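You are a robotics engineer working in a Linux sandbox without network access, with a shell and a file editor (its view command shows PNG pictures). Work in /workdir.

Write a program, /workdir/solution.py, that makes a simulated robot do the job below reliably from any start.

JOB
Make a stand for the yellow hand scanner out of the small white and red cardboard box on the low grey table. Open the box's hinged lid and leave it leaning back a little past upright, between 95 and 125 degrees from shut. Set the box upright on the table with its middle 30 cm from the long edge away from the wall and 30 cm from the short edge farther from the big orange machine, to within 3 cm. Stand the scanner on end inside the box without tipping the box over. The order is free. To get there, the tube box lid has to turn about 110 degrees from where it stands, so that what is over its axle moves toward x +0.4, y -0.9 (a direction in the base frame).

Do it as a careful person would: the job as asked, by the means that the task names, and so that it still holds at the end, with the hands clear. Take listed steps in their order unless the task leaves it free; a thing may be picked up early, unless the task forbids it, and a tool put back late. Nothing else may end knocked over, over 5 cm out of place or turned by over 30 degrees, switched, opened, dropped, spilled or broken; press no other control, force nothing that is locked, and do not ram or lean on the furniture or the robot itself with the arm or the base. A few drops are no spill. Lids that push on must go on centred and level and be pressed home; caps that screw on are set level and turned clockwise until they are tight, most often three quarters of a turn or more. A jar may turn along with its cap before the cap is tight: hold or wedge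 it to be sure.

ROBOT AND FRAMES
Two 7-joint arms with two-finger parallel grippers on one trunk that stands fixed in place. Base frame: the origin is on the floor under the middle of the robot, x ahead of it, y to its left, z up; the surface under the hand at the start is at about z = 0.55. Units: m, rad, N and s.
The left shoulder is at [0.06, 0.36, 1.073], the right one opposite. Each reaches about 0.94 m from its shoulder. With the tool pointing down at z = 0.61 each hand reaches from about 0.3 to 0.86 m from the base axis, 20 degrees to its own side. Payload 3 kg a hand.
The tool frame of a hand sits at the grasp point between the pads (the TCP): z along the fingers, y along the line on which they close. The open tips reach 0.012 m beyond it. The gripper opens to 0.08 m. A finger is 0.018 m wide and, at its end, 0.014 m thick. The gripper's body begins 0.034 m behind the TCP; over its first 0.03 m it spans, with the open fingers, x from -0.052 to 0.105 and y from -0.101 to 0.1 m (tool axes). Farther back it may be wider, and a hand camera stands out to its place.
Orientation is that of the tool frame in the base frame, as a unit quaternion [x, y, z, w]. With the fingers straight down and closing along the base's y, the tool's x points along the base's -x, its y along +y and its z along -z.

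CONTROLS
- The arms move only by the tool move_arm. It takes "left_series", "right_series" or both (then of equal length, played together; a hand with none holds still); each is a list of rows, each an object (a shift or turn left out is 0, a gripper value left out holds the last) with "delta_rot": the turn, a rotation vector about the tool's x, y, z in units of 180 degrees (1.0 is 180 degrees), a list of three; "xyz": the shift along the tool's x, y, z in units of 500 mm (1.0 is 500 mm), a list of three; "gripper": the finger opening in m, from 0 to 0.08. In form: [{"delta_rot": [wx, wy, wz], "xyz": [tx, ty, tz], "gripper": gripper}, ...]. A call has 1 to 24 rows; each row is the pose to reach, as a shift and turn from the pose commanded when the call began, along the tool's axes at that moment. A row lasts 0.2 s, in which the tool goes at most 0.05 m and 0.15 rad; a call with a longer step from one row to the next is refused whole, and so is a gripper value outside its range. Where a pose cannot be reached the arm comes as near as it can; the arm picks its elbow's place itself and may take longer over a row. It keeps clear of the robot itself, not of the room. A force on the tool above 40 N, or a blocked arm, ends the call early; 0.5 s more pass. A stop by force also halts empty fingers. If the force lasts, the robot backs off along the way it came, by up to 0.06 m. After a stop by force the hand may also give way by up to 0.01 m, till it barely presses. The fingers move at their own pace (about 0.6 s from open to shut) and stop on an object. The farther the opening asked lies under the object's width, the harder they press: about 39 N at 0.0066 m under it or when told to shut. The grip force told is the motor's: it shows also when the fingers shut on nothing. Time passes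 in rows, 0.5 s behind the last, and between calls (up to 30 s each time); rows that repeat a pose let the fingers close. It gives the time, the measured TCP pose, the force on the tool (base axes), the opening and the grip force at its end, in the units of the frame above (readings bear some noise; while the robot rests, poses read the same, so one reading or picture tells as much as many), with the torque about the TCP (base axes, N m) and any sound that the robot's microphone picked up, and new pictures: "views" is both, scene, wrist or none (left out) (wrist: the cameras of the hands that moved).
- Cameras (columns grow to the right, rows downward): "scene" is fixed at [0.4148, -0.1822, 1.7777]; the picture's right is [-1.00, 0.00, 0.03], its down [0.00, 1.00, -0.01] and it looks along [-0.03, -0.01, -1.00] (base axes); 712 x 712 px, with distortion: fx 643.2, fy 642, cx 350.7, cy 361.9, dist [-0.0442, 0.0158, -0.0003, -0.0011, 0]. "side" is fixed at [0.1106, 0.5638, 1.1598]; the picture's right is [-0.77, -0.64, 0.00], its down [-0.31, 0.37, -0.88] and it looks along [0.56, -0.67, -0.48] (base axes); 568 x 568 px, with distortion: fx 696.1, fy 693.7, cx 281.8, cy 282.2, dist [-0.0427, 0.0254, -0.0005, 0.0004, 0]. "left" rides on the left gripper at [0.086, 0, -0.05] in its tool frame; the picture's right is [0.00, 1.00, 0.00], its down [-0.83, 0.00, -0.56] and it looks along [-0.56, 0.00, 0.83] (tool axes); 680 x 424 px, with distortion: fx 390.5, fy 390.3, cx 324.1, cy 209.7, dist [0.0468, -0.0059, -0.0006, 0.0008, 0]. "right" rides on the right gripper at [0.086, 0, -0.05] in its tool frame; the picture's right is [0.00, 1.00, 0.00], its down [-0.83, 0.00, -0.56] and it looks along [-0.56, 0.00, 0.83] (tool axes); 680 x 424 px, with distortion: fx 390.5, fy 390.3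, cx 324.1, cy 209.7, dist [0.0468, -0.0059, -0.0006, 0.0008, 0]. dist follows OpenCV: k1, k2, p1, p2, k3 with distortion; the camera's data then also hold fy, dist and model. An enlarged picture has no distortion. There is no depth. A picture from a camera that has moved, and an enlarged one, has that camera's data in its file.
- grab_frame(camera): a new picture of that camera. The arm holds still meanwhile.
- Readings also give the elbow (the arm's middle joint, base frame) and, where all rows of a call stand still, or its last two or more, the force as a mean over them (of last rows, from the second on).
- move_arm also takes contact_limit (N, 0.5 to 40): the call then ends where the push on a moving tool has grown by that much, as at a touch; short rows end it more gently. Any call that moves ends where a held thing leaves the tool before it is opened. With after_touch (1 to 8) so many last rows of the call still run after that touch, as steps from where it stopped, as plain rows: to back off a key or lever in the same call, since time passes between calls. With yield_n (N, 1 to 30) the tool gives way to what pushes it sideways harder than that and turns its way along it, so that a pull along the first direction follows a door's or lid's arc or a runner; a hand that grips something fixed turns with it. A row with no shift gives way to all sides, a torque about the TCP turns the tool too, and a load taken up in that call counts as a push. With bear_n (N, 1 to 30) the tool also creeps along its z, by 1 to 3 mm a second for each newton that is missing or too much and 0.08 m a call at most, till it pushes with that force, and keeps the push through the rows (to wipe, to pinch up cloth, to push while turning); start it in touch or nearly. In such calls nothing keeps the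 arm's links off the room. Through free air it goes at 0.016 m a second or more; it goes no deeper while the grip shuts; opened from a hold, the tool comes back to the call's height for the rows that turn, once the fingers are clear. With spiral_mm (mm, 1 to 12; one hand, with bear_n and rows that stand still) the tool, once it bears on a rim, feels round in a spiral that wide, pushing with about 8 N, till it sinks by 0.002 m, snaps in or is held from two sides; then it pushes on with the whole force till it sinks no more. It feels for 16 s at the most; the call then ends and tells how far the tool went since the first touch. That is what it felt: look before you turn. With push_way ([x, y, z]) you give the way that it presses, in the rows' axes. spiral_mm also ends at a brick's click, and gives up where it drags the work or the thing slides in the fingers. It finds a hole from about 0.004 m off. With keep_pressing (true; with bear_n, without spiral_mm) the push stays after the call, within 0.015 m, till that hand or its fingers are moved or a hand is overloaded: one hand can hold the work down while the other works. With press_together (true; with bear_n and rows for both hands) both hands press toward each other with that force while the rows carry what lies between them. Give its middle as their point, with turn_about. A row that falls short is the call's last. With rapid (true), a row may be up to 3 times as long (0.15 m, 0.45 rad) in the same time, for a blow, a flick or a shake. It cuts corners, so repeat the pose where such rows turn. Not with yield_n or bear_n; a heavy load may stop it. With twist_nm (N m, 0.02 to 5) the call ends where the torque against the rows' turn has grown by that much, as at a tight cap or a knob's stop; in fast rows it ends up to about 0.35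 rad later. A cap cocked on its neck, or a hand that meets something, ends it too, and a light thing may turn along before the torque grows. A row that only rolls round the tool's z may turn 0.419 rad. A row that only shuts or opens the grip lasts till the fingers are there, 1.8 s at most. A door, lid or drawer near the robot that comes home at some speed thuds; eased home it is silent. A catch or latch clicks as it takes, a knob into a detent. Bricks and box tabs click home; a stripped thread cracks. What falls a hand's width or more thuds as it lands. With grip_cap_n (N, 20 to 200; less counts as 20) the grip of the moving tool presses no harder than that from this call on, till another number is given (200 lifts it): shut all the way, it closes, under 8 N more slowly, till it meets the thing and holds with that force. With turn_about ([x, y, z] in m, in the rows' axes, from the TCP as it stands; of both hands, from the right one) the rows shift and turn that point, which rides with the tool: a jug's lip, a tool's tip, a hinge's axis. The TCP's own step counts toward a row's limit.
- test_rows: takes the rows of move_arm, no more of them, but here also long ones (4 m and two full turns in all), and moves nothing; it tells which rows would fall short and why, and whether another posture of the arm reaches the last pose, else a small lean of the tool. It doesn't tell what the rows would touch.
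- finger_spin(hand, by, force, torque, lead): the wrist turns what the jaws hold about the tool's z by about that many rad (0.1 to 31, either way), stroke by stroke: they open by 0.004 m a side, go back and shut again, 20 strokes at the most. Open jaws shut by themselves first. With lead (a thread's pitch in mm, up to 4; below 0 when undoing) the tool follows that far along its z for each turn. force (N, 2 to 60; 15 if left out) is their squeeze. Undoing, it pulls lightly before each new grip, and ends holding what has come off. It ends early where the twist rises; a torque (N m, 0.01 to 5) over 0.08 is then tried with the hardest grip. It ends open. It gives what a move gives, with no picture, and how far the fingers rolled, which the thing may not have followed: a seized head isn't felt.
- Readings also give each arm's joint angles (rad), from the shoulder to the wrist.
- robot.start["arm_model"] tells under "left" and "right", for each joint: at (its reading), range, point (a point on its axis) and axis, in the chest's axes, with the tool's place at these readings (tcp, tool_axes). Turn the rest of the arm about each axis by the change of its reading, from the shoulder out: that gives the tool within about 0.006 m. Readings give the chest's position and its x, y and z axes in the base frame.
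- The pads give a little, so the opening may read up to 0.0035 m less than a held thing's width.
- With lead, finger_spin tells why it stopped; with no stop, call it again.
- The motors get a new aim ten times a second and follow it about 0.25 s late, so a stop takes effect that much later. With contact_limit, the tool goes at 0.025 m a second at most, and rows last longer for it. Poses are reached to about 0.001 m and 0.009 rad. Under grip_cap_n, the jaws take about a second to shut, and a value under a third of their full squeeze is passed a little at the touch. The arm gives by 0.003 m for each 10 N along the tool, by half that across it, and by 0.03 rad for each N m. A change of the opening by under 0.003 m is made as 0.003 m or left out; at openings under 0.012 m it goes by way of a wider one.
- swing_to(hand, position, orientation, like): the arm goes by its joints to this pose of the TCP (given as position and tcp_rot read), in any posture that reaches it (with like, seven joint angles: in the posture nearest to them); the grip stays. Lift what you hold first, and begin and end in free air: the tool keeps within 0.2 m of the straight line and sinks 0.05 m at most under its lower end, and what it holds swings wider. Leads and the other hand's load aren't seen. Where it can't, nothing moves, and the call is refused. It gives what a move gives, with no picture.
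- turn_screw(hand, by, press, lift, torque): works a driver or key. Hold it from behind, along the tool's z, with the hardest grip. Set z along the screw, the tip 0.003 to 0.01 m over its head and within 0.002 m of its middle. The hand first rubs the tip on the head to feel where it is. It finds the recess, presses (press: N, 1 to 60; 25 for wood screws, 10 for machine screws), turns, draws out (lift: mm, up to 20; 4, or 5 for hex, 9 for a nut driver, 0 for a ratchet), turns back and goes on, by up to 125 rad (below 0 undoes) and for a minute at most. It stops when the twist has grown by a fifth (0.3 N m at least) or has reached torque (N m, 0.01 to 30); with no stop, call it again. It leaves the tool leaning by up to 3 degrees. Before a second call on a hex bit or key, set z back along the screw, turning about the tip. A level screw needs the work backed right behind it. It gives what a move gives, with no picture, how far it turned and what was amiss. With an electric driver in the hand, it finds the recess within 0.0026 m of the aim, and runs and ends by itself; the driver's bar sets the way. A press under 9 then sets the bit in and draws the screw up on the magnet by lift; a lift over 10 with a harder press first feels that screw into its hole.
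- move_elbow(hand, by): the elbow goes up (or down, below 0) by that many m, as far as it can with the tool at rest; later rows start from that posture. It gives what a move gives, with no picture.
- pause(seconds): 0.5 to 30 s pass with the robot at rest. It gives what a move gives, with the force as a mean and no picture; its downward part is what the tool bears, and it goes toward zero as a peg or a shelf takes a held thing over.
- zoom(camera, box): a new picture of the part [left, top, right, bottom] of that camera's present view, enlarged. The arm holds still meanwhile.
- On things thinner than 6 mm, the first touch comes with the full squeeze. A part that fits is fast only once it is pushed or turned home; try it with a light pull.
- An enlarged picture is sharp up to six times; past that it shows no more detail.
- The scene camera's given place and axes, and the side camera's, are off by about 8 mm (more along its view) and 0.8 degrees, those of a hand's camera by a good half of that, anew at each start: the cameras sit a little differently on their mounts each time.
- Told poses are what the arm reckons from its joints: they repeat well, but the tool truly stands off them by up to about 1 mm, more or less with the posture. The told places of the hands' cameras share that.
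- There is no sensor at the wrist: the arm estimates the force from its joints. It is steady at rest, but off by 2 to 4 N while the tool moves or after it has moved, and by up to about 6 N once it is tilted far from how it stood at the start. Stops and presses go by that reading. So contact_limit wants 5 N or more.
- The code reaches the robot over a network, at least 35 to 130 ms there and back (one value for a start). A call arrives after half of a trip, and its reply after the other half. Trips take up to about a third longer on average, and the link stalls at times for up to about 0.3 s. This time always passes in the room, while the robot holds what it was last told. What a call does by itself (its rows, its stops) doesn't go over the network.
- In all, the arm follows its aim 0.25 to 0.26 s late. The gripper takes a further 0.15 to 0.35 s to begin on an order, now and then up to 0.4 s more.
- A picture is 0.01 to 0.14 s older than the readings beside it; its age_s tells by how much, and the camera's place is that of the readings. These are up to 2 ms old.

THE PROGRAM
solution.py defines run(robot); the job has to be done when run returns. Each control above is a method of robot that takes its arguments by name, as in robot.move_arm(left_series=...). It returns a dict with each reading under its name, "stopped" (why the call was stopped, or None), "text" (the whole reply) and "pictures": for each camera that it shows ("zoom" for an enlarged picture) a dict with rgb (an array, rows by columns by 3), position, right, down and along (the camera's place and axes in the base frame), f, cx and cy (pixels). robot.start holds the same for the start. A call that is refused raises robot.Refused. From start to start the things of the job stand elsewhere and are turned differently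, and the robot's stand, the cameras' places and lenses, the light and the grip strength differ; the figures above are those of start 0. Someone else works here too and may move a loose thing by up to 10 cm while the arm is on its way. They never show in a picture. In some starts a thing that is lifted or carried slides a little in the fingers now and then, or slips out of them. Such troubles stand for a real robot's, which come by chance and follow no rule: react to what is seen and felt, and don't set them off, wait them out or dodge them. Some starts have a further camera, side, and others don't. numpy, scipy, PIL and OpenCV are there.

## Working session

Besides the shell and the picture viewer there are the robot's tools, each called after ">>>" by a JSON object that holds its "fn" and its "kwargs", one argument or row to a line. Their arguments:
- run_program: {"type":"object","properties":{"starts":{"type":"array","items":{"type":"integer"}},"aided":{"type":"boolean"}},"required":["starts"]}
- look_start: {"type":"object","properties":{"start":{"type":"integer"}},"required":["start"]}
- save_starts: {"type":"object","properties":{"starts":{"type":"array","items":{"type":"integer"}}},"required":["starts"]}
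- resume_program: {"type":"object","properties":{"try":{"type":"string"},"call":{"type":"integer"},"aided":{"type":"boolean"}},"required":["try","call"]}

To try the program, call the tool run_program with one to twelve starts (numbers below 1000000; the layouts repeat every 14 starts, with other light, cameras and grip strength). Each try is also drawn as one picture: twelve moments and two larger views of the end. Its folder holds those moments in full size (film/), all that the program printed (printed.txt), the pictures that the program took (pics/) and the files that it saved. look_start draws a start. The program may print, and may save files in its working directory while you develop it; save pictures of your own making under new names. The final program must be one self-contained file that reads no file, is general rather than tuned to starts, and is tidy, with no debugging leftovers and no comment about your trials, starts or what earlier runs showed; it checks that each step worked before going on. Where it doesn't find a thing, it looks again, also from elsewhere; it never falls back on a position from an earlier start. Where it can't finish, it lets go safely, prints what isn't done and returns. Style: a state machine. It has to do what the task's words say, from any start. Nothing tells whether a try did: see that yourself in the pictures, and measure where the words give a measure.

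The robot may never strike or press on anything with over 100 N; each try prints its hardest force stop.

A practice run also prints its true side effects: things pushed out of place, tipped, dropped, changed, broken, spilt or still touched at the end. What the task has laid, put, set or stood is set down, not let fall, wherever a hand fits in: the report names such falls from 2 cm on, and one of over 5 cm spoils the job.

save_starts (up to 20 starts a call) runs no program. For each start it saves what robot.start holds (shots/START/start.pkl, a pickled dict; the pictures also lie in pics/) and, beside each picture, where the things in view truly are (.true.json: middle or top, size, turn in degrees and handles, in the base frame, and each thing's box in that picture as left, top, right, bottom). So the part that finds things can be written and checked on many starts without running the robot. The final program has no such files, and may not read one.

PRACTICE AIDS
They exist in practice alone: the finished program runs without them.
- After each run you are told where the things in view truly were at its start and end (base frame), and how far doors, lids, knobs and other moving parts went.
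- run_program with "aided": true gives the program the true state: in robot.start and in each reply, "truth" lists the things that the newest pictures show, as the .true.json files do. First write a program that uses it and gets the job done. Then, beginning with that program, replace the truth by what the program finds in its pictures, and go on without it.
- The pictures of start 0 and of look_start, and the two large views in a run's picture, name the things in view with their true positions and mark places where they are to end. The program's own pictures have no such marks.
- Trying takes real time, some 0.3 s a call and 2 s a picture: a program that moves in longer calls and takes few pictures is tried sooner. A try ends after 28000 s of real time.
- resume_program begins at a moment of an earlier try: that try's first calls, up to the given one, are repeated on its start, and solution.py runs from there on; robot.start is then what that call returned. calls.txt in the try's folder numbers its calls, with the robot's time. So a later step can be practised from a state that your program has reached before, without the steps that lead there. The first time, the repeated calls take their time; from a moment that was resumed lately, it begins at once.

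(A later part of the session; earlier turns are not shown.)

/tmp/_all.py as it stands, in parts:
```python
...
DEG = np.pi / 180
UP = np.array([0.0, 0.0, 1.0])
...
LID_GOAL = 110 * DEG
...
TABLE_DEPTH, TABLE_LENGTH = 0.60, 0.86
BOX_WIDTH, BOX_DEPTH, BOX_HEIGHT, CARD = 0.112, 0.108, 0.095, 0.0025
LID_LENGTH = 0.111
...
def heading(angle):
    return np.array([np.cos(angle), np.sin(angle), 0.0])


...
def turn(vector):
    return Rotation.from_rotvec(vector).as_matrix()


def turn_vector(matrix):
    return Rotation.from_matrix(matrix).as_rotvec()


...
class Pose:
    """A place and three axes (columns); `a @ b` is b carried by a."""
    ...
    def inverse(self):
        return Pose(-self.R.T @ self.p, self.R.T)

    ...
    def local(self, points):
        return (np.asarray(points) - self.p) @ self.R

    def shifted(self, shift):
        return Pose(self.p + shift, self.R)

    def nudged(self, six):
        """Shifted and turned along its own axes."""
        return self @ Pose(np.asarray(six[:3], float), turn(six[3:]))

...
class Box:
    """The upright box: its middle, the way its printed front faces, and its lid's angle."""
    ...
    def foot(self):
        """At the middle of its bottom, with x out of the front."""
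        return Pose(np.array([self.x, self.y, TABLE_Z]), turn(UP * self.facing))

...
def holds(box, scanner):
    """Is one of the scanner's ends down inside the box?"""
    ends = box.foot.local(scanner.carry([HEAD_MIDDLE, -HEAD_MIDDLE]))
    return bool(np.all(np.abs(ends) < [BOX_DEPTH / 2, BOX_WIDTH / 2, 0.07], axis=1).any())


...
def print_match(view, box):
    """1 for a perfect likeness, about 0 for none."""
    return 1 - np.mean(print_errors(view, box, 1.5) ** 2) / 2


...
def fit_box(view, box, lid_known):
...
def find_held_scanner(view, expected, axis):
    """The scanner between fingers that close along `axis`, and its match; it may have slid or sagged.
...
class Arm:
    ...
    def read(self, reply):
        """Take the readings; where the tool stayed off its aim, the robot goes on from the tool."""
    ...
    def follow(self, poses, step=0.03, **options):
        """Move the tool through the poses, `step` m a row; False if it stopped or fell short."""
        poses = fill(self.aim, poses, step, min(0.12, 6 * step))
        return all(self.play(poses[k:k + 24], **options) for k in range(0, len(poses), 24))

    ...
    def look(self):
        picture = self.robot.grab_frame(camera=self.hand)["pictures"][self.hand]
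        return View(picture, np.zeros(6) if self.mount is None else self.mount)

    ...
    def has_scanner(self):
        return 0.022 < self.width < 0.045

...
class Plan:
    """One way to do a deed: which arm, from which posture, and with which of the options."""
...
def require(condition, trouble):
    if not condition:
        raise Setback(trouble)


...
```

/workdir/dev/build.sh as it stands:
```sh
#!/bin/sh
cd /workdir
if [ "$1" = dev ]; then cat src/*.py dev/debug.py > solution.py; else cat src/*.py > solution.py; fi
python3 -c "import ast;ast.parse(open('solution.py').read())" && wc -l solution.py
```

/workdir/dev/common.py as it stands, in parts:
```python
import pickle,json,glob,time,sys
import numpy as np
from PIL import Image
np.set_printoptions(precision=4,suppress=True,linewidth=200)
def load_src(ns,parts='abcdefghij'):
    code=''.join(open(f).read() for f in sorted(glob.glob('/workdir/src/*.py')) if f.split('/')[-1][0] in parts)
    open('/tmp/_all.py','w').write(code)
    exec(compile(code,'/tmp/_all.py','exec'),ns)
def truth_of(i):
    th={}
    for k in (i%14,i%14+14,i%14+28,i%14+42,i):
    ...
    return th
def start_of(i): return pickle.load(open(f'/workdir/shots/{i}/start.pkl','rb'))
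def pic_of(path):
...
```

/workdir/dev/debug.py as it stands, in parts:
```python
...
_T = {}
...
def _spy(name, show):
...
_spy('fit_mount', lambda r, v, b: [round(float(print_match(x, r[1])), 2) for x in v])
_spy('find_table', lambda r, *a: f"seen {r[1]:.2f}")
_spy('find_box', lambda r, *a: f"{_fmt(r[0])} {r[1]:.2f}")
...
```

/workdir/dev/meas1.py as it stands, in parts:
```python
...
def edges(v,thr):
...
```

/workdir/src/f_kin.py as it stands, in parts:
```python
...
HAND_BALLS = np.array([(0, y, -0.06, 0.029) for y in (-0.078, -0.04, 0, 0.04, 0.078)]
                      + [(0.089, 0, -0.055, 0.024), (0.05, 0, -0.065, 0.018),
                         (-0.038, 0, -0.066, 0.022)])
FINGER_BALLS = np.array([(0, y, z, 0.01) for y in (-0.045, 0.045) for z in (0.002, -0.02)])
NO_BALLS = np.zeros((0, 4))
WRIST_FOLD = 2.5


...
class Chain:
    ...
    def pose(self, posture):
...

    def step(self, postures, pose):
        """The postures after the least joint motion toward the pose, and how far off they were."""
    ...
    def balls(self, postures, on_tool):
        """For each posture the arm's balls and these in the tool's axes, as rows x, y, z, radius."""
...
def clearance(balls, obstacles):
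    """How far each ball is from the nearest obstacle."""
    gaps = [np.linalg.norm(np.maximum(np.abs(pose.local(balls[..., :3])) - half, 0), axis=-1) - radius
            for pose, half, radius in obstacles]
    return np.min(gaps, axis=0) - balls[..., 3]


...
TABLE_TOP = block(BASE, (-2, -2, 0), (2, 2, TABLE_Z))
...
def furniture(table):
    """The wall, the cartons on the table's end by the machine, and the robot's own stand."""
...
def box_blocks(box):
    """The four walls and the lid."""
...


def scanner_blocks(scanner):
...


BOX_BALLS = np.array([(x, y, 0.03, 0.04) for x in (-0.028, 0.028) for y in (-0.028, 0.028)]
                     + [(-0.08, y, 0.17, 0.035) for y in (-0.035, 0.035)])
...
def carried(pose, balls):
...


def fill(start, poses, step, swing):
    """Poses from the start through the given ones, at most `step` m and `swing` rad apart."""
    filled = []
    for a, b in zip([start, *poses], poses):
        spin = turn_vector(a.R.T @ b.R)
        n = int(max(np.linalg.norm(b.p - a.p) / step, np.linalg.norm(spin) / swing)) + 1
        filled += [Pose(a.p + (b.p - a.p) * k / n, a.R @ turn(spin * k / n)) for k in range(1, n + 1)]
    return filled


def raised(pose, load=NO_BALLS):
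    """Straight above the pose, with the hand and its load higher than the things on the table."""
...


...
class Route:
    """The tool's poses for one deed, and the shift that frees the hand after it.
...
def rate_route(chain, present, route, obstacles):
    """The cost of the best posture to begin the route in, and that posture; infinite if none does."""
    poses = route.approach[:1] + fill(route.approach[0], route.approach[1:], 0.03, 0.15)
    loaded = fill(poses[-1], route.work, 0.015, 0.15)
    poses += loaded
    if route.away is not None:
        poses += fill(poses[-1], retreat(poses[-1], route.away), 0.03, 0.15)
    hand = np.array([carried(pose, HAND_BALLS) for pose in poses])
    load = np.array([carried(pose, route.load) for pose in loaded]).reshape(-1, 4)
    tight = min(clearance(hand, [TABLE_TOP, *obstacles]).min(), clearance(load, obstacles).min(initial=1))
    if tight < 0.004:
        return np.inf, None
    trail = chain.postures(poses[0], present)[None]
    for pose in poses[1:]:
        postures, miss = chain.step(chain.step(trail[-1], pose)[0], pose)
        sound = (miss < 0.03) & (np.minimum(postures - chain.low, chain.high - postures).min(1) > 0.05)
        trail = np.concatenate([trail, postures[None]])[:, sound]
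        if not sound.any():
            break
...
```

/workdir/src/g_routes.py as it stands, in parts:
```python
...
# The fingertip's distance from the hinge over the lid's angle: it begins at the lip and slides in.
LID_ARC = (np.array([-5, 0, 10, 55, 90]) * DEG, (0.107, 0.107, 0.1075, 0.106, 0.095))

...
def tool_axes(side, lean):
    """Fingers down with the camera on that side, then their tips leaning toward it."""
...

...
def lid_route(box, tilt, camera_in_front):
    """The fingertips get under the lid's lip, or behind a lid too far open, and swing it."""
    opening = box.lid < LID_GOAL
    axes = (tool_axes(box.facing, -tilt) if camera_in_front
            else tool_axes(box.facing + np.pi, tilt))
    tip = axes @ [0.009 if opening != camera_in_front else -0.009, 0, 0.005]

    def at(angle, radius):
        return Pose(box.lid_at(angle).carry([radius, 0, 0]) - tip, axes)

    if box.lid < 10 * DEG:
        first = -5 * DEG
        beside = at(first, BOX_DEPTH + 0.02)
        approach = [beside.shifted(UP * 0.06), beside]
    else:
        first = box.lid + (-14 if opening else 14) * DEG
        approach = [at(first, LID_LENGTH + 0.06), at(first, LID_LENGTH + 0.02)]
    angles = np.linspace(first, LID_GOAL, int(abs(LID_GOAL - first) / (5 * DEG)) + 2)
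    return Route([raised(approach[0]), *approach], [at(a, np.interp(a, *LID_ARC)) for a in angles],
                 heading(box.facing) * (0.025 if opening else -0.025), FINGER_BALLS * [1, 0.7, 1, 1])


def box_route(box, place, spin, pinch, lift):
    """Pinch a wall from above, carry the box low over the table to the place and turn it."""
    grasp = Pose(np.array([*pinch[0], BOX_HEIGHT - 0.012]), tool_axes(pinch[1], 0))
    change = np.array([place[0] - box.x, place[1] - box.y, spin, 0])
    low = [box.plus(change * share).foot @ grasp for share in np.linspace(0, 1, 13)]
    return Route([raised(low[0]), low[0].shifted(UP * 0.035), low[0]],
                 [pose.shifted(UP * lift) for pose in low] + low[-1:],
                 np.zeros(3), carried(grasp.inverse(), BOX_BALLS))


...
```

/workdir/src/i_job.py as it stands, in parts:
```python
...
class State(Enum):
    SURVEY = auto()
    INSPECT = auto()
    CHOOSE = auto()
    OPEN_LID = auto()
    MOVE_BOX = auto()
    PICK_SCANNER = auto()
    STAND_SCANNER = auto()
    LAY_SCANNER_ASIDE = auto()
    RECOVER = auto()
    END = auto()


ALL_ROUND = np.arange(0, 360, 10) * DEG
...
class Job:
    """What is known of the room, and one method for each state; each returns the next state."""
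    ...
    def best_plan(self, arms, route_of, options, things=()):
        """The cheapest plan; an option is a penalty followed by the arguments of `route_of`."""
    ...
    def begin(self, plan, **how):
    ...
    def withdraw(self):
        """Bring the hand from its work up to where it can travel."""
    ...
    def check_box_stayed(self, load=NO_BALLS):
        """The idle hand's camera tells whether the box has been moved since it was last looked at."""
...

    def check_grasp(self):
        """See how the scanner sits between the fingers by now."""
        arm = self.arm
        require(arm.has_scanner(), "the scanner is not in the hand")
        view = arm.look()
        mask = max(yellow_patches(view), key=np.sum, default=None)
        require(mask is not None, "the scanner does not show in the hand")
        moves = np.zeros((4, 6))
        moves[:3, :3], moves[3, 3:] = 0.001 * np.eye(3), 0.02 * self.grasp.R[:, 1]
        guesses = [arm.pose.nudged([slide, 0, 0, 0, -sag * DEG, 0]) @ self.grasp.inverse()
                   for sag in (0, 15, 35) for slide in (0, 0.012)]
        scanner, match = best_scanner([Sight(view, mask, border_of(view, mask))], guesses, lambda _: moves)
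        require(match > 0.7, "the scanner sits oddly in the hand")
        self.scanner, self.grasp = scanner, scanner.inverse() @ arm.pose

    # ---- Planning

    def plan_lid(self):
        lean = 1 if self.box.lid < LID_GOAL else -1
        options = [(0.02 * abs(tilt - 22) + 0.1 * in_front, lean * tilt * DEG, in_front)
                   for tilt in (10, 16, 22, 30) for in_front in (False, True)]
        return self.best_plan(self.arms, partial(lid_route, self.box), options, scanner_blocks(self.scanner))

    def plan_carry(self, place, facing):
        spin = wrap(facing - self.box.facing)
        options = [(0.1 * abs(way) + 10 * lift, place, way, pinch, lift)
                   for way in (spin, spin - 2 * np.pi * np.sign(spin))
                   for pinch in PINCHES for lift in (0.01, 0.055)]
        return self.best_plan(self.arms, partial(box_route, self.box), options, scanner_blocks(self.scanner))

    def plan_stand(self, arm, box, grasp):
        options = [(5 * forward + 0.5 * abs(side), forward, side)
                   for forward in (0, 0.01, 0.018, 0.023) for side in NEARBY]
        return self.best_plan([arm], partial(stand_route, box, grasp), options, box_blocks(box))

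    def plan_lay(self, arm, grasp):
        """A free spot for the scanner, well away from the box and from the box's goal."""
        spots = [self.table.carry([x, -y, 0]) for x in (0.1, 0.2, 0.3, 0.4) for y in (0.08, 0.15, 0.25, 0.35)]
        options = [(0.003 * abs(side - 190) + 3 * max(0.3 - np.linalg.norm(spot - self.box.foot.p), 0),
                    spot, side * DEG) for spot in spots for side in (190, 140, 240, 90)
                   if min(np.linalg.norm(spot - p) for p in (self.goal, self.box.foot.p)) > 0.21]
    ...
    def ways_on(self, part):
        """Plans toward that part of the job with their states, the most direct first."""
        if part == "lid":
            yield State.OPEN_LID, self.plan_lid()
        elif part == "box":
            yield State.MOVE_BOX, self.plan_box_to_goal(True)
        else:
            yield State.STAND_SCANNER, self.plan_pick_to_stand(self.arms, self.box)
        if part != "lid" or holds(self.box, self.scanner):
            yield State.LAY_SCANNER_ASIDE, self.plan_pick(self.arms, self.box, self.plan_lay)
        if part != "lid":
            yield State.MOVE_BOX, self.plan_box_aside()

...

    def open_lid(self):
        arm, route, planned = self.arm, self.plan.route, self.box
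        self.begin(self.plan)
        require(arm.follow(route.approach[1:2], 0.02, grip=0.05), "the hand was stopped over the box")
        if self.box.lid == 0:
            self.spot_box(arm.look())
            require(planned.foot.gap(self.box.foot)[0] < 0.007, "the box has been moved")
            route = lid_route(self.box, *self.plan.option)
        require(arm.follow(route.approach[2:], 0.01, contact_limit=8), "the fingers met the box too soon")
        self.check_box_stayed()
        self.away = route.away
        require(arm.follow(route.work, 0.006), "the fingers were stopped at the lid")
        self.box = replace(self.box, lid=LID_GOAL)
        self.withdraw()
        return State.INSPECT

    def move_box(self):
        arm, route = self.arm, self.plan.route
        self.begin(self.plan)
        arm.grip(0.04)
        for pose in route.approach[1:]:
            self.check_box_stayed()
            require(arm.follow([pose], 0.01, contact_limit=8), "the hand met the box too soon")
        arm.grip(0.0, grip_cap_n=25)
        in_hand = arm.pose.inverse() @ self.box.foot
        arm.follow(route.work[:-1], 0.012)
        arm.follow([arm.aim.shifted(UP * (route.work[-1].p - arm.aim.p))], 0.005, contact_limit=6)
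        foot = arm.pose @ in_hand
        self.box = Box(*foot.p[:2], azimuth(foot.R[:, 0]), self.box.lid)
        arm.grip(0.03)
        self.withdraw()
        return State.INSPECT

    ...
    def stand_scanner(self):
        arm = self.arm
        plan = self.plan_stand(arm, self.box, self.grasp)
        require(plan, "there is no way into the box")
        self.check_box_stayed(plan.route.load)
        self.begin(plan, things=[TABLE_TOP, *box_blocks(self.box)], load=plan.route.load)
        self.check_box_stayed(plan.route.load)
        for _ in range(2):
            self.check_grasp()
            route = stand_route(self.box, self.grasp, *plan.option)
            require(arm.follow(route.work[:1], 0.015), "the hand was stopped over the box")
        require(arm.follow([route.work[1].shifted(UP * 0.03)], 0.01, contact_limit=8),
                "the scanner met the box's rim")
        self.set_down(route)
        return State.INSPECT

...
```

```bash
cd /workdir && python3 - <<'E'
def sub(p, a, b, n=1):
    s=open(p).read(); assert s.count(a)>=1, (p,a); open(p,'w').write(s.replace(a,b))
def between(p, a, b, new):
    s=open(p).read(); i=s.index(a); j=s.index(b,i); open(p,'w').write(s[:i]+new+s[j:])
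G='src/g_routes.py'; J='src/i_job.py'; K='src/f_kin.py'
sub(G,"LID_ARC = (np.array([-5, 0, 10, 55, 90]) * DEG, (0.107, 0.107, 0.1075, 0.106, 0.095))",
      "LID_ARC = (np.array([-5, 0, 10, 25, 55, 90]) * DEG, (0.106, 0.106, 0.1045, 0.101, 0.099, 0.093))")
sub(G,", FINGER_BALLS * [1, 0.7, 1, 1])",")")
sub(G,"    angles = np.linspace(first, LID_GOAL, int(abs(LID_GOAL - first) / (5 * DEG)) + 2)\n",
      "    last = LID_GOAL + 0.04 * (LID_GOAL - box.lid)  # The light box gives way a little.\n"
      "    angles = np.linspace(first, last, int(abs(last - first) / (5 * DEG)) + 2)\n")
sub(G,"def box_route(",'''def drag_route(box, place, side, lean):
    """Press on the shut lid with the open fingertips and slide the box to the place."""
    press = Pose(box.foot.p + UP * (BOX_HEIGHT + CARD + FINGER_TIP), tool_axes(side, lean))
    hover = press.shifted(UP * (0.012 + LID_LENGTH * np.sin(box.lid)))
    return Route([raised(hover), hover, press], [press.shifted(place - box.foot.p)],
                 np.zeros(3), carried(press.inverse() @ box.foot, BOX_BALLS[:4]))


def box_route(''')
sub(K,"WRIST_FOLD = 2.5\n","FINGER_TIP = 0.012\nWRIST_FOLD = 2.5\n")
between(K,"    hand = np.array([carried(pose, HAND_BALLS) for pose in poses])","    if tight < 0.004:",
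'''    tight = min(gaps(poses, HAND_BALLS, [TABLE_TOP, *obstacles]).min(),
                gaps(poses, FINGER_BALLS, obstacles).min())
    if len(route.load):
        # A load that is close to something already may stay as close, but come no closer.
        gap = gaps(loaded, route.load, obstacles)
        tight = min(tight, gap.min() + max(0.008 - gap[0], 0))
''')
sub(K,"def fill(",'''def gaps(poses, balls, obstacles):
    """For each pose of the tool, how near these balls on it come to an obstacle."""
    return clearance(np.array([carried(pose, balls) for pose in poses]), obstacles).min(1)


def fill(''')
sub(K,"    gaps = [np.linalg.norm(np.maximum(np.abs(pose.local(balls[..., :3])) - half, 0), axis=-1) - radius\n            for pose, half, radius in obstacles]\n    return np.min(gaps, axis=0) - balls[..., 3]",
      "    each = [np.linalg.norm(np.maximum(np.abs(pose.local(balls[..., :3])) - half, 0), axis=-1) - radius\n            for pose, half, radius in obstacles]\n    return np.min(each, axis=0) - balls[..., 3]")
between(J,"    def check_grasp(self):","    def plan_carry",'''    def check_grasp(self):
        """See whether the scanner is still between the fingers, and how it sits there by now."""
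        arm = self.arm
        require(arm.has_scanner(), "the scanner is not in the hand")
        self.scanner = arm.pose @ self.grasp.inverse()
        seen, match = find_held_scanner(arm.look(), self.scanner, arm.pose.R[:, 1])
        require(match > 0.7, "the scanner sits oddly in the hand")
        shift, spin = self.scanner.gap(seen)
        if shift > 0.006 or spin > 6 * DEG:
            self.scanner, self.grasp = seen, seen.inverse() @ arm.pose

    # ---- Planning

    def inland(self, place):
        """How far the place lies inside the table's edges."""
        x, y, _ = self.table.local(place)
        return min(x, -y, TABLE_DEPTH - x)

    def places_round_box(self):
        places = [self.box.foot.p + reach * heading(way) for reach in (0.08, 0.15) for way in ALL_ROUND[::4]]
        return sorted((place for place in places if self.inland(place) > 0.11),
                      key=lambda place: np.linalg.norm(place - self.goal))

    def plan_lid(self, box):
        """The swing of the lid, if the box has room to give way to it."""
        pushed = box.foot.nudged([-0.025, 0, 0, 0, 0, 0])
        if box.lid < 25 * DEG and (self.inland(pushed.p) < 0.045
                                   or gaps([pushed], BOX_BALLS, furniture(self.table)) < 0):
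            return Plan()
        lean = 1 if box.lid < LID_GOAL else -1
        options = [(0.015 * (40 - tilt) + 0.1 * in_front, lean * tilt * DEG, in_front)
                   for tilt in (10, 16, 22, 30, 40) for in_front in (False, True)]
        return self.best_plan(self.arms, partial(lid_route, box), options, scanner_blocks(self.scanner))

    def plan_drag(self):
        """A slide of the shut box to where its lid can be opened."""
        best = Plan()
        for place in self.places_round_box():
            then = self.plan_lid(replace(self.box, x=place[0], y=place[1], lid=0)).cost
            if then < best.cost:
                options = [(then + 0.01 * abs(lean), place, side, lean * DEG)
                           for side in ALL_ROUND[::3] for lean in (0, 20, -20)]
                best = min(best, self.best_plan(self.arms, partial(drag_route, self.box), options,
                                                scanner_blocks(self.scanner)))
            if best.cost < 1.2:
                break
        return best

''')
sub(J,"            yield State.OPEN_LID, self.plan_lid()\n","            yield State.OPEN_LID, self.plan_lid(self.box)\n            if self.box.lid < 25 * DEG:\n                yield State.DRAG_BOX, self.plan_drag()\n")
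sub(J,"        if part != \"lid\" or holds(self.box, self.scanner):\n            yield State.LAY","        if True:\n            yield State.LAY")
sub(J,"        if True:\n            yield State.LAY","        yield State.LAY")
sub(J,"    OPEN_LID = auto()\n","    DRAG_BOX = auto()\n    OPEN_LID = auto()\n")
between(J,"    def open_lid(self):","    def move_box",'''    def drag_box(self):
        arm, route = self.arm, self.plan.route
        self.begin(self.plan)
        require(arm.follow(route.approach[1:2], 0.015, grip=0.08), "the hand was stopped over the box")
        self.check_box_stayed()
        touched = not arm.follow([route.approach[2].shifted(-UP * 0.006)], 0.002, contact_limit=5)
        require(touched, "the fingers did not meet the lid")
        shift = route.work[0].p - route.approach[2].p
        arm.follow([arm.aim.shifted(shift)], 0.01, bear_n=6, push_way=(-UP @ arm.aim.R).tolist())
        self.box = Box(*arm.pose.p[:2], self.box.facing, 0.0)
        self.withdraw()
        return State.INSPECT

    def open_lid(self):
        arm, route = self.arm, self.plan.route
        self.begin(self.plan)
        require(arm.follow(route.approach[1:2], 0.02, grip=0.05), "the hand was stopped over the box")
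        if self.box.lid == 0:
            view = arm.look()
            seen = fit_box(view, self.box, True)
            require(print_match(view, seen) > 0.45 and seen.foot.gap(self.box.foot)[0] < 0.006,
                    "the box has been moved")
        self.check_box_stayed()
        require(arm.follow(route.approach[2:], 0.01, contact_limit=8), "the fingers met the box too soon")
        self.check_box_stayed()
        self.away = route.away
        require(arm.follow(route.work, 0.006), "the fingers were stopped at the lid")
        self.box = replace(self.box, lid=LID_GOAL)
        self.withdraw()
        return State.INSPECT

''')
sub(J,'''        self.check_box_stayed(plan.route.load)
        self.begin(plan, things=[TABLE_TOP, *box_blocks(self.box)], load=plan.route.load)
        self.check_box_stayed(plan.route.load)
        for _ in range(2):
            self.check_grasp()
''','''        self.begin(plan, things=[TABLE_TOP, *box_blocks(self.box)], load=plan.route.load)
        for _ in range(2):
            self.check_box_stayed(plan.route.load)
            self.check_grasp()
''')
D='dev/debug.py'
sub(D,"_T = {}\n","_T = {}\n_LOG = open('trace.txt', 'w', buffering=1); _print = print\ndef print(*a):\n    _print(*a, file=_LOG)\n    if not str(a[0]).startswith(' '): _print(*a)\n")
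sub(D,"_spy('find_table'","_spy('find_held_scanner', lambda r, v, e, a: f\"{r[1]:.2f} dp {np.round(1000*e.local(r[0].p),1)} pitch {turn_vector(e.R.T@r[0].R)[1]/DEG:.1f} true dp {_T.get('hand scanner') and np.round(1000*e.local(_T['hand scanner']['centre']),1)} nominal tilt {np.arccos(e.R[2,2])/DEG:.0f}\")\n_spy('find_table'")
E
dev/build.sh dev
cat > dev/t_plan2.py <<'E'
import sys, time, numpy as np
sys.path.insert(0,'dev')
from common import *
load_src(globals())
class R:
    def __init__(s,i): s.start=start_of(i)
def mk(i):
    j=Job(R(i)); T=truth_of(i)
    for a in j.arms:
        q=a.joints[None]
        for p in fill(a.pose,[a.home],0.02,0.05):
            for _ in range(3): q,_m=a.chain.step(q,p)
        a.joints=a.home_joints=q[0]; a.pose=a.aim=a.home
    t=T['low table']['top'] if 'top' in T['low table'] else T['low table']['centre']
    j.table=Pose(np.array([t[0]-0.3,t[1]+0.43,0.55]),np.eye(3))
    b,s=T['tube box'],T['hand scanner']
    j.box=Box(*b['centre'][:2],(b['yaw']-90)*DEG,0.0); j.scanner=Pose(np.array(s['centre']),turn(UP*s['yaw']*DEG))
    return j
def show(p): return f"{p.cost:.2f} {p.arm and p.arm.hand} {[np.round(o,2) if not isinstance(o,(Pose,tuple)) else '' for o in p.option]}"
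if __name__=='__main__':
    for i in range(14):
        j=mk(i); t=time.time(); p=j.plan_lid(j.box); print(i,show(p),'%.1fs'%(time.time()-t))
        if i in (4,6,8):
            if i==4: j.box=Box(.697,-.317,139*DEG,0)
            if i==6: j.box=Box(.664,-.193,-105*DEG,0)
            t=time.time(); print('   lid',show(j.plan_lid(j.box)),'drag',show(j.plan_drag()),'%.1fs'%(time.time()-t))
E
python3 dev/t_plan2.py
```

```text
1569 solution.pyTraceback (most recent call last):
  File "/workdir/dev/t_plan2.py", line 22, in <module>
    j=mk(i); t=time.time(); p=j.plan_lid(j.box); print(i,show(p),'%.1fs'%(time.time()-t))
                                                         ~~~~^^^
  File "/workdir/dev/t_plan2.py", line 19, in show
    def show(p): return f"{p.cost:.2f} {p.arm and p.arm.hand} {[np.round(o,2) if not isinstance(o,(Pose,tuple)) else '' for o in p.option]}"
                                                                ~~~~~~~~^^^^^
    return _wrapfunc(a, 'round', decimals=decimals, out=out)
    return _wrapit(obj, method, *args, **kwds)
    result = getattr(arr, method)(*args, **kwds)
numpy._core._exceptions._UFuncOutputCastingError: Cannot cast ufunc 'multiply' output from dtype('float64') to dtype('bool') with casting rule 'same_kind'
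```

```bash
cd /workdir && sed -i 's/np.round(o,2) if/np.round(np.array(o,float),2).tolist() if/' dev/t_plan2.py && python3 dev/t_plan2.py
```

```text
0 0.46 right [0.7, 0.0] 0.2s
1 0.48 left [0.7, 0.0] 0.3s
2 0.48 right [0.7, 0.0] 0.2s
3 0.66 right [0.7, 0.0] 0.4s
4 0.62 right [0.7, 0.0] 0.3s
   lid inf None [] drag 1.19 right [[0.62, -0.19, 0.55], 4.71, 0.35] 1.5s
5 0.97 right [0.17, 0.0] 0.7s
6 inf None [] 0.1s
   lid inf None [] drag 1.04 right [[0.59, -0.06, 0.55], 5.24, 0.0] 1.0s
7 0.45 right [0.7, 0.0] 0.2s
8 inf None [] 0.0s
   lid inf None [] drag 0.93 left [[0.48, -0.13, 0.55], 1.05, 0.0] 0.9s
9 1.04 left [0.17, 0.0] 0.5s
10 0.60 left [0.7, 1.0] 0.3s
11 0.52 left [0.7, 0.0] 0.3s
12 0.89 right [0.28, 0.0] 0.6s
13 0.51 right [0.7, 0.0] 0.2s
```

>>> {"fn": "run_program", "kwargs": {
  "starts": [4,6,7,8,9,11,12,13],
  "aided": true
}}

```text
start 4: the program ran to its end; ended at 392 s after 218 calls; force stops 0; side effects: none; picture: runs/011_start4/film.png
truly, at the start (base frame, m): tube box lid middle [0.641, -0.252, 0.646], turned to -0.0 degrees (shut 0.0, open 150.0); tube box middle [0.642, -0.253, 0.597], turned -130.0 degrees; low table top [0.55, -0.28, 0.55], turned -180.0 degrees; hand scanner middle [0.378, 0.068, 0.568], turned 47.0 degrees; banded blank bundle middle [0.739, -0.537, 0.966], turned -87.0 degrees; banded blank bundle middle [0.731, -0.539, 1.03], turned -88.0 degrees; banded blank bundle middle [0.739, -0.563, 0.902], turned -94.0 degrees; banded blank bundle middle [0.738, -0.557, 0.838], turned -92.0 degrees; banded blank bundle middle [0.735, -0.533, 1.094], turned -87.0 degrees; banded blank bundle middle [0.73, -0.567, 0.774], turned -90.0 degrees; banded blank bundle middle [0.74, -0.558, 0.71],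 turned -90.0 degrees; banded blank bundle middle [0.37, -0.505, 0.587], turned -102.0 degrees; banded blank bundle middle [0.729, -0.56, 0.646], turned -93.0 degrees; scanner button middle [0.381, 0.072, 0.582], slid to -0.0 (shut 0.0, open 0.003)
truly, at the end (base frame, m): tube box lid middle [0.578, -0.112, 0.697], turned to 109.2 degrees (shut 0.0, open 150.0); tube box middle [0.525, -0.162, 0.597], turned -46.0 degrees; low table top [0.55, -0.28, 0.55], turned -180.0 degrees; hand scanner middle [0.497, -0.156, 0.623], turned 44.0 degrees; tubebox top [0.525, -0.162, 0.553], turned -46.0 degrees; banded blank bundle middle [0.731, -0.539, 1.03], turned -88.0 degrees; banded blank bundle middle [0.739, -0.537, 0.966], turned -87.0 degrees; banded blank bundle middle [0.735, -0.533, 1.094], turned -87.0 degrees; banded blank bundle middle [0.739, -0.563, 0.902], turned -94.0 degrees; banded blank bundle middle [0.738, -0.557, 0.838], turned -92.0 degrees; banded blank bundle middle [0.73, -0.567, 0.774], turned -90.0 degrees; banded blank bundle middle [0.37, -0.505, 0.587], turned -102.0 degrees
truly, parts that move: tube box lid turns from 0 (shut) to 150 (open) degrees: -0 at the start, -0 to 109.2 on the way, 109.2 at the end; scanner button slides from 0 (shut) to 3 (open) mm: -0 at the start, -0 to -0 on the way, -0 at the end
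PICK_SCANNER: the scanner has been moved
PICK_SCANNER: the scanner has been moved
PICK_SCANNER: the scanner has been moved
PICK_SCANNER: the scanner has been moved
PICK_SCANNER: the scanner has been moved
PICK_SCANNER: the scanner has been moved
Not done: ['box', 'scanner']

start 6: the program ran to its end; ended at 347 s after 217 calls; force stops 0; side effects: none; picture: runs/011_start6/film.png
truly, at the start (base frame, m): tube box lid middle [0.609, -0.228, 0.646], turned to -0.0 degrees (shut 0.0, open 150.0); tube box middle [0.609, -0.227, 0.597], turned -16.0 degrees; low table top [0.6, -0.18, 0.55], turned -180.0 degrees; hand scanner middle [0.418, 0.028, 0.568], turned -105.0 degrees; banded blank bundle middle [0.789, -0.437, 0.966], turned -87.0 degrees; banded blank bundle middle [0.789, -0.463, 0.902], turned -94.0 degrees; banded blank bundle middle [0.781, -0.439, 1.03], turned -88.0 degrees; banded blank bundle middle [0.788, -0.457, 0.838], turned -92.0 degrees; banded blank bundle middle [0.42, -0.405, 0.587], turned -102.0 degrees; banded blank bundle middle [0.78, -0.467, 0.774], turned -90.0 degrees; banded blank bundle middle [0.785, -0.433, 1.094], turned -87.0 degrees; scanner button middle [0.417, 0.023, 0.582], slid to -0.0 (shut 0.0, open 0.003); banded blank bundle middle [0.79, -0.458, 0.71], turned -90.0 degrees; banded blank bundle middle [0.779, -0.46, 0.646], turned -93.0 degrees
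truly, at the end (base frame, m): tube box lid middle [0.628, 0.017, 0.697], turned to 109.3 degrees (shut 0.0, open 150.0); tube box middle [0.602, -0.052, 0.597], turned -20.0 degrees; low table top [0.6, -0.18, 0.55], turned -180.0 degrees; hand scanner middle [0.593, -0.081, 0.631], turned 70.0 degrees; tubebox top [0.602, -0.052, 0.553], turned -20.0 degrees; banded blank bundle middle [0.781, -0.439, 1.03], turned -88.0 degrees; banded blank bundle middle [0.789, -0.437, 0.966], turned -87.0 degrees; banded blank bundle middle [0.785, -0.433, 1.094], turned -87.0 degrees; banded blank bundle middle [0.789, -0.463, 0.902], turned -94.0 degrees; banded blank bundle middle [0.4, -0.825, 0.745], turned -176.0 degrees; banded blank bundle middle [0.788, -0.457, 0.838], turned -92.0 degrees; banded blank bundle middle [0.42, -0.405, 0.587], turned -102.0 degrees; banded blank bundle middle [0.78, -0.467, 0.774], turned -90.0 degrees
truly, parts that move: tube box lid turns from 0 (shut) to 150 (open) degrees: -0 at the start, -0 to 109.3 on the way, 109.3 at the end; scanner button slides from 0 (shut) to 3 (open) mm: -0 at the start, -0 to -0 on the way, -0 at the end
DRAG_BOX: the box has been moved
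PICK_SCANNER: the scanner has been moved
PICK_SCANNER: the scanner has been moved
PICK_SCANNER: the scanner has been moved
PICK_SCANNER: the scanner has been moved
PICK_SCANNER: the scanner has been moved
Not done: ['scanner']

start 7: the program ran to its end; ended at 383 s after 240 calls; force stops 0; side effects: none; picture: runs/011_start7/film.png
truly, at the start (base frame, m): tube box lid middle [0.387, -0.028, 0.646], turned to -0.0 degrees (shut 0.0, open 150.0); tube box middle [0.387, -0.029, 0.597], turned 178.0 degrees; low table top [0.6, -0.18, 0.55], turned -180.0 degrees; hand scanner middle [0.53, 0.138, 0.568], turned 75.0 degrees; scanner button middle [0.531, 0.143, 0.582], slid to -0.0 (shut 0.0, open 0.003); banded blank bundle middle [0.42, -0.405, 0.587], turned -102.0 degrees; banded blank bundle middle [0.789, -0.437, 0.966], turned -87.0 degrees; banded blank bundle middle [0.789, -0.463, 0.902], turned -94.0 degrees; banded blank bundle middle [0.788, -0.457, 0.838], turned -92.0 degrees; banded blank bundle middle [0.781, -0.439, 1.03], turned -88.0 degrees; banded blank bundle middle [0.78, -0.467, 0.774], turned -90.0 degrees; banded blank bundle middle [0.785, -0.433, 1.094], turned -87.0 degrees; banded blank bundle middle [0.79, -0.458, 0.71], turned -90.0 degrees
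truly, at the end (base frame, m): tube box lid middle [0.562, -0.119, 0.695], turned to 113.7 degrees (shut 0.0, open 150.0); tube box middle [0.598, -0.05, 0.597], turned 153.0 degrees; low table top [0.6, -0.18, 0.55], turned -180.0 degrees; hand scanner middle [0.608, -0.025, 0.631], turned -102.0 degrees; tubebox top [0.598, -0.05, 0.553], turned 153.0 degrees; banded blank bundle middle [0.781, -0.439, 1.03], turned -88.0 degrees; tube filler air valve middle [0.28, -0.865, 0.934], turned to 90.0 degrees (shut 0.0, open 90.0); banded blank bundle middle [0.789, -0.437, 0.966], turned -87.0 degrees; banded blank bundle middle [0.785, -0.433, 1.094], turned -87.0 degrees; banded blank bundle middle [0.789, -0.463, 0.902], turned -94.0 degrees; banded blank bundle middle [0.4, -0.825, 0.745], turned -176.0 degrees; banded blank bundle middle [0.788, -0.457, 0.838], turned -92.0 degrees; banded blank bundle middle [0.42, -0.405, 0.587], turned -102.0 degrees; banded blank bundle middle [0.78, -0.467, 0.774], turned -90.0 degrees
truly, parts that move: tube box lid turns from 0 (shut) to 150 (open) degrees: -0 at the start, -0 to 113.7 on the way, 113.7 at the end; scanner button slides from 0 (shut) to 3 (open) mm: -0 at the start, -0 to -0 on the way, -0 at the end; tube filler air valve turns from 0 (shut) to 90 (open) degrees: 90 at the start, 90 to 90 on the way, 90 at the end
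OPEN_LID: the box has been moved
PICK_SCANNER: the scanner did not come up
STAND_SCANNER: the arm was stopped on its way
PICK_SCANNER: the scanner did not come up
LAY_SCANNER_ASIDE: the scanner is not in the hand
PICK_SCANNER: the scanner has been moved
Not done: ['scanner']

start 8: the program ran to its end; ended at 250 s after 149 calls; force stops 0; side effects: none; picture: runs/011_start8/film.png
truly, at the start (base frame, m): tube box lid middle [0.368, -0.222, 0.646], turned to -0.0 degrees (shut 0.0, open 150.0); tube box middle [0.367, -0.222, 0.597], turned 101.0 degrees; low table top [0.6, -0.23, 0.55], turned -180.0 degrees; hand scanner middle [0.433, 0.137, 0.568], turned 172.0 degrees; banded blank bundle middle [0.789, -0.487, 0.966], turned -87.0 degrees; banded blank bundle middle [0.781, -0.489, 1.03], turned -88.0 degrees; banded blank bundle middle [0.789, -0.513, 0.902], turned -94.0 degrees; banded blank bundle middle [0.788, -0.507, 0.838], turned -92.0 degrees; banded blank bundle middle [0.785, -0.483, 1.094], turned -87.0 degrees; banded blank bundle middle [0.78, -0.517, 0.774], turned -90.0 degrees; banded blank bundle middle [0.42, -0.455, 0.587], turned -102.0 degrees; banded blank bundle middle [0.79, -0.508, 0.71], turned -90.0 degrees; banded blank bundle middle [0.779, -0.51, 0.646], turned -93.0 degrees; scanner button middle [0.428, 0.138, 0.582], slid to -0.0 (shut 0.0, open 0.003)
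truly, at the end (base frame, m): tube box lid middle [0.562, -0.166, 0.697], turned to 108.4 degrees (shut 0.0, open 150.0); tube box middle [0.599, -0.104, 0.597], turned 149.0 degrees; low table top [0.6, -0.23, 0.55], turned -180.0 degrees; hand scanner middle [0.6, -0.101, 0.632], turned 58.0 degrees; tubebox top [0.599, -0.104, 0.553], turned 149.0 degrees; banded blank bundle middle [0.781, -0.489, 1.03], turned -88.0 degrees; banded blank bundle middle [0.789, -0.487, 0.966], turned -87.0 degrees; banded blank bundle middle [0.785, -0.483, 1.094], turned -87.0 degrees; banded blank bundle middle [0.789, -0.513, 0.902], turned -94.0 degrees; banded blank bundle middle [0.42, -0.455, 0.587], turned -102.0 degrees; banded blank bundle middle [0.788, -0.507, 0.838], turned -92.0 degrees; tube filler air valve middle [0.28, -0.915, 0.934], turned to 90.0 degrees (shut 0.0, open 90.0); banded blank bundle middle [0.78, -0.517, 0.774], turned -90.0 degrees
truly, parts that move: tube box lid turns from 0 (shut) to 150 (open) degrees: -0 at the start, -0 to 108.4 on the way, 108.4 at the end; scanner button slides from 0 (shut) to 3 (open) mm: -0 at the start, -0 to -0 on the way, -0 at the end; tube filler air valve turns from 0 (shut) to 90 (open) degrees: 90 at the start, 90 to 90 on the way, 90 at the end
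OPEN_LID: the box has been moved
Not done: []

start 9: the program ran to its end; ended at 310 s after 181 calls; force stops 0; side effects: none; picture: runs/011_start9/film.png
truly, at the start (base frame, m): tube box lid middle [0.427, -0.17, 0.646], turned to -0.0 degrees (shut 0.0, open 150.0); tube box middle [0.427, -0.169, 0.597], turned -8.0 degrees; low table top [0.6, -0.23, 0.55], turned -180.0 degrees; hand scanner middle [0.362, 0.041, 0.568], turned 7.0 degrees; banded blank bundle middle [0.42, -0.455, 0.587], turned -102.0 degrees; banded blank bundle middle [0.789, -0.487, 0.966], turned -87.0 degrees; banded blank bundle middle [0.781, -0.489, 1.03], turned -88.0 degrees; banded blank bundle middle [0.789, -0.513, 0.902], turned -94.0 degrees; banded blank bundle middle [0.788, -0.507, 0.838], turned -92.0 degrees; banded blank bundle middle [0.785, -0.483, 1.094], turned -87.0 degrees; banded blank bundle middle [0.78, -0.517, 0.774], turned -90.0 degrees; scanner button middle [0.367, 0.042, 0.582], slid to -0.0 (shut 0.0, open 0.003); banded blank bundle middle [0.79, -0.508, 0.71], turned -90.0 degrees
truly, at the end (base frame, m): tube box lid middle [0.633, -0.03, 0.695], turned to 114.6 degrees (shut 0.0, open 150.0); tube box middle [0.602, -0.101, 0.597], turned -23.0 degrees; low table top [0.6, -0.23, 0.55], turned -180.0 degrees; hand scanner middle [0.591, -0.119, 0.632], turned -110.0 degrees; tubebox top [0.602, -0.101, 0.553], turned -23.0 degrees; banded blank bundle middle [0.781, -0.489, 1.03], turned -88.0 degrees; banded blank bundle middle [0.789, -0.487, 0.966], turned -87.0 degrees; banded blank bundle middle [0.785, -0.483, 1.094], turned -87.0 degrees; banded blank bundle middle [0.789, -0.513, 0.902], turned -94.0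 degrees; banded blank bundle middle [0.42, -0.455, 0.587], turned -102.0 degrees; banded blank bundle middle [0.788, -0.507, 0.838], turned -92.0 degrees; tube filler air valve middle [0.28, -0.915, 0.934], turned to 90.0 degrees (shut 0.0, open 90.0); banded blank bundle middle [0.78, -0.517, 0.774], turned -90.0 degrees
truly, parts that move: tube box lid turns from 0 (shut) to 150 (open) degrees: -0 at the start, -0 to 114.7 on the way, 114.6 at the end; scanner button slides from 0 (shut) to 3 (open) mm: -0 at the start, -0 to -0 on the way, -0 at the end; tube filler air valve turns from 0 (shut) to 90 (open) degrees: 90 at the start, 90 to 90 on the way, 90 at the end
Not done: []

start 11: the program ran to its end; ended at 388 s after 234 calls; force stops 0; side effects: none; picture: runs/011_start11/film.png
truly, at the start (base frame, m): tube box lid middle [0.408, -0.039, 0.646], turned to -0.0 degrees (shut 0.0, open 150.0); tube box middle [0.407, -0.04, 0.597], turned 137.0 degrees; low table top [0.6, -0.23, 0.55], turned 180.0 degrees; hand scanner middle [0.669, 0.11, 0.568], turned 116.0 degrees; scanner button middle [0.667, 0.114, 0.582], slid to -0.0 (shut 0.0, open 0.003); banded blank bundle middle [0.781, -0.49, 1.03], turned -88.0 degrees; banded blank bundle middle [0.789, -0.488, 0.966], turned -87.0 degrees; banded blank bundle middle [0.784, -0.483, 1.094], turned -87.0 degrees; banded blank bundle middle [0.788, -0.513, 0.902], turned -94.0 degrees; banded blank bundle middle [0.788, -0.508, 0.838], turned -92.0 degrees; banded blank bundle middle [0.42, -0.455, 0.587], turned -102.0 degrees
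truly, at the end (base frame, m): tube box lid middle [0.586, -0.174, 0.697], turned to 109.3 degrees (shut 0.0, open 150.0); tube box middle [0.599, -0.102, 0.597], turned 169.0 degrees; low table top [0.6, -0.23, 0.55], turned 180.0 degrees; hand scanner middle [0.602, -0.09, 0.632], turned 80.0 degrees; tubebox top [0.599, -0.102, 0.553], turned 169.0 degrees; banded blank bundle middle [0.781, -0.49, 1.03], turned -88.0 degrees; banded blank bundle middle [0.789, -0.488, 0.966], turned -87.0 degrees; banded blank bundle middle [0.784, -0.483, 1.094], turned -87.0 degrees; banded blank bundle middle [0.788, -0.513, 0.902], turned -94.0 degrees; banded blank bundle middle [0.42, -0.455, 0.587], turned -102.0 degrees; banded blank bundle middle [0.788, -0.508, 0.838], turned -92.0 degrees; tube filler air valve middle [0.28, -0.915, 0.934], turned to 90.0 degrees (shut 0.0, open 90.0); banded blank bundle middle [0.78, -0.517, 0.774], turned -90.0 degrees
truly, parts that move: tube box lid turns from 0 (shut) to 150 (open) degrees: -0 at the start, -0 to 109.3 on the way, 109.3 at the end; scanner button slides from 0 (shut) to 3 (open) mm: -0 at the start, -0 to -0 on the way, -0 at the end; tube filler air valve turns from 0 (shut) to 90 (open) degrees: 90 at the start, 90 to 90 on the way, 90 at the end
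PICK_SCANNER: the scanner has been moved
Not done: []

start 12: the program ran to its end; ended at 230 s after 138 calls; force stops 0; side effects: none; picture: runs/011_start12/film.png
truly, at the start (base frame, m): tube box lid middle [0.609, -0.11, 0.646], turned to -0.0 degrees (shut 0.0, open 150.0); tube box middle [0.608, -0.108, 0.597], turned 31.0 degrees; low table top [0.65, -0.18, 0.55], turned 180.0 degrees; hand scanner middle [0.477, 0.182, 0.568], turned 117.0 degrees; banded blank bundle middle [0.839, -0.438, 0.966], turned -87.0 degrees; banded blank bundle middle [0.838, -0.463, 0.902], turned -94.0 degrees; banded blank bundle middle [0.838, -0.458, 0.838], turned -92.0 degrees; banded blank bundle middle [0.834, -0.433, 1.094], turned -87.0 degrees; banded blank bundle middle [0.83, -0.467, 0.774], turned -90.0 degrees; banded blank bundle middle [0.47, -0.405, 0.587], turned -102.0 degrees; banded blank bundle middle [0.84, -0.458, 0.71], turned -90.0 degrees; scanner button middle [0.475, 0.186, 0.582], slid to -0.0 (shut 0.0, open 0.003); banded blank bundle middle [0.829, -0.461, 0.646], turned -93.0 degrees
truly, at the end (base frame, m): tube box lid middle [0.621, -0.111, 0.699], turned to 103.7 degrees (shut 0.0, open 150.0); tube box middle [0.65, -0.049, 0.597], turned 155.0 degrees; low table top [0.65, -0.18, 0.55], turned 180.0 degrees; hand scanner middle [0.651, -0.047, 0.632], turned 65.0 degrees; tubebox top [0.65, -0.049, 0.553], turned 155.0 degrees; tube filler air valve middle [0.33, -0.866, 0.934], turned to 90.0 degrees (shut 0.0, open 90.0); banded blank bundle middle [0.45, -0.825, 0.745], turned -176.0 degrees; banded blank bundle middle [0.47, -0.405, 0.587], turned -102.0 degrees; banded blank bundle middle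 [0.839, -0.438, 0.966], turned -87.0 degrees; banded blank bundle middle [0.834, -0.433, 1.094], turned -87.0 degrees
truly, parts that move: tube box lid turns from 0 (shut) to 150 (open) degrees: -0 at the start, -0 to 103.7 on the way, 103.7 at the end; scanner button slides from 0 (shut) to 3 (open) mm: -0 at the start, -0 to -0 on the way, -0 at the end; tube filler air valve turns from 0 (shut) to 90 (open) degrees: 90 at the start, 90 to 90 on the way, 90 at the end
OPEN_LID: the box has been moved
Not done: []

start 13: the program ran to its end; ended at 167 s after 101 calls; force stops 0; side effects: none; picture: runs/011_start13/film.png
truly, at the start (base frame, m): tube box lid middle [0.626, -0.067, 0.646], turned to -0.0 degrees (shut 0.0, open 150.0); tube box middle [0.626, -0.065, 0.597], turned 18.0 degrees; low table top [0.55, -0.28, 0.55], turned 180.0 degrees; hand scanner middle [0.409, 0.002, 0.568], turned -26.0 degrees; banded blank bundle middle [0.731, -0.54, 1.03], turned -88.0 degrees; banded blank bundle middle [0.739, -0.538, 0.966], turned -87.0 degrees; banded blank bundle middle [0.734, -0.533, 1.094], turned -87.0 degrees; banded blank bundle middle [0.738, -0.563, 0.902], turned -94.0 degrees; banded blank bundle middle [0.738, -0.557, 0.838], turned -92.0 degrees; banded blank bundle middle [0.73, -0.567, 0.774], turned -90.0 degrees; banded blank bundle middle [0.74, -0.558, 0.71], turned -90.0 degrees; banded blank bundle middle [0.729, -0.561, 0.646], turned -93.0 degrees; scanner button middle [0.413, 0.0, 0.582], slid to -0.0 (shut 0.0, open 0.003)
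truly, at the end (base frame, m): tube box lid middle [0.583, -0.083, 0.697], turned to 110.5 degrees (shut 0.0, open 150.0); tube box middle [0.549, -0.149, 0.597], turned -27.0 degrees; low table top [0.55, -0.28, 0.55], turned 180.0 degrees; hand scanner middle [0.544, -0.161, 0.632], turned -117.0 degrees; tubebox top [0.549, -0.149, 0.553], turned -27.0 degrees; banded blank bundle middle [0.731, -0.54, 1.03], turned -88.0 degrees; banded blank bundle middle [0.739, -0.538, 0.966], turned -87.0 degrees; banded blank bundle middle [0.734, -0.533, 1.094], turned -87.0 degrees; banded blank bundle middle [0.738, -0.563, 0.902], turned -94.0 degrees; banded blank bundle middle [0.738, -0.557, 0.838], turned -92.0 degrees; banded blank bundle middle [0.73, -0.567, 0.774], turned -90.0 degrees; banded blank bundle middle [0.37, -0.505, 0.587], turned -102.0 degrees
truly, parts that move: tube box lid turns from 0 (shut) to 150 (open) degrees: -0 at the start, -0 to 110.5 on the way, 110.5 at the end; scanner button slides from 0 (shut) to 3 (open) mm: -0 at the start, -0 to -0 on the way, -0 at the end
Not done: []
```

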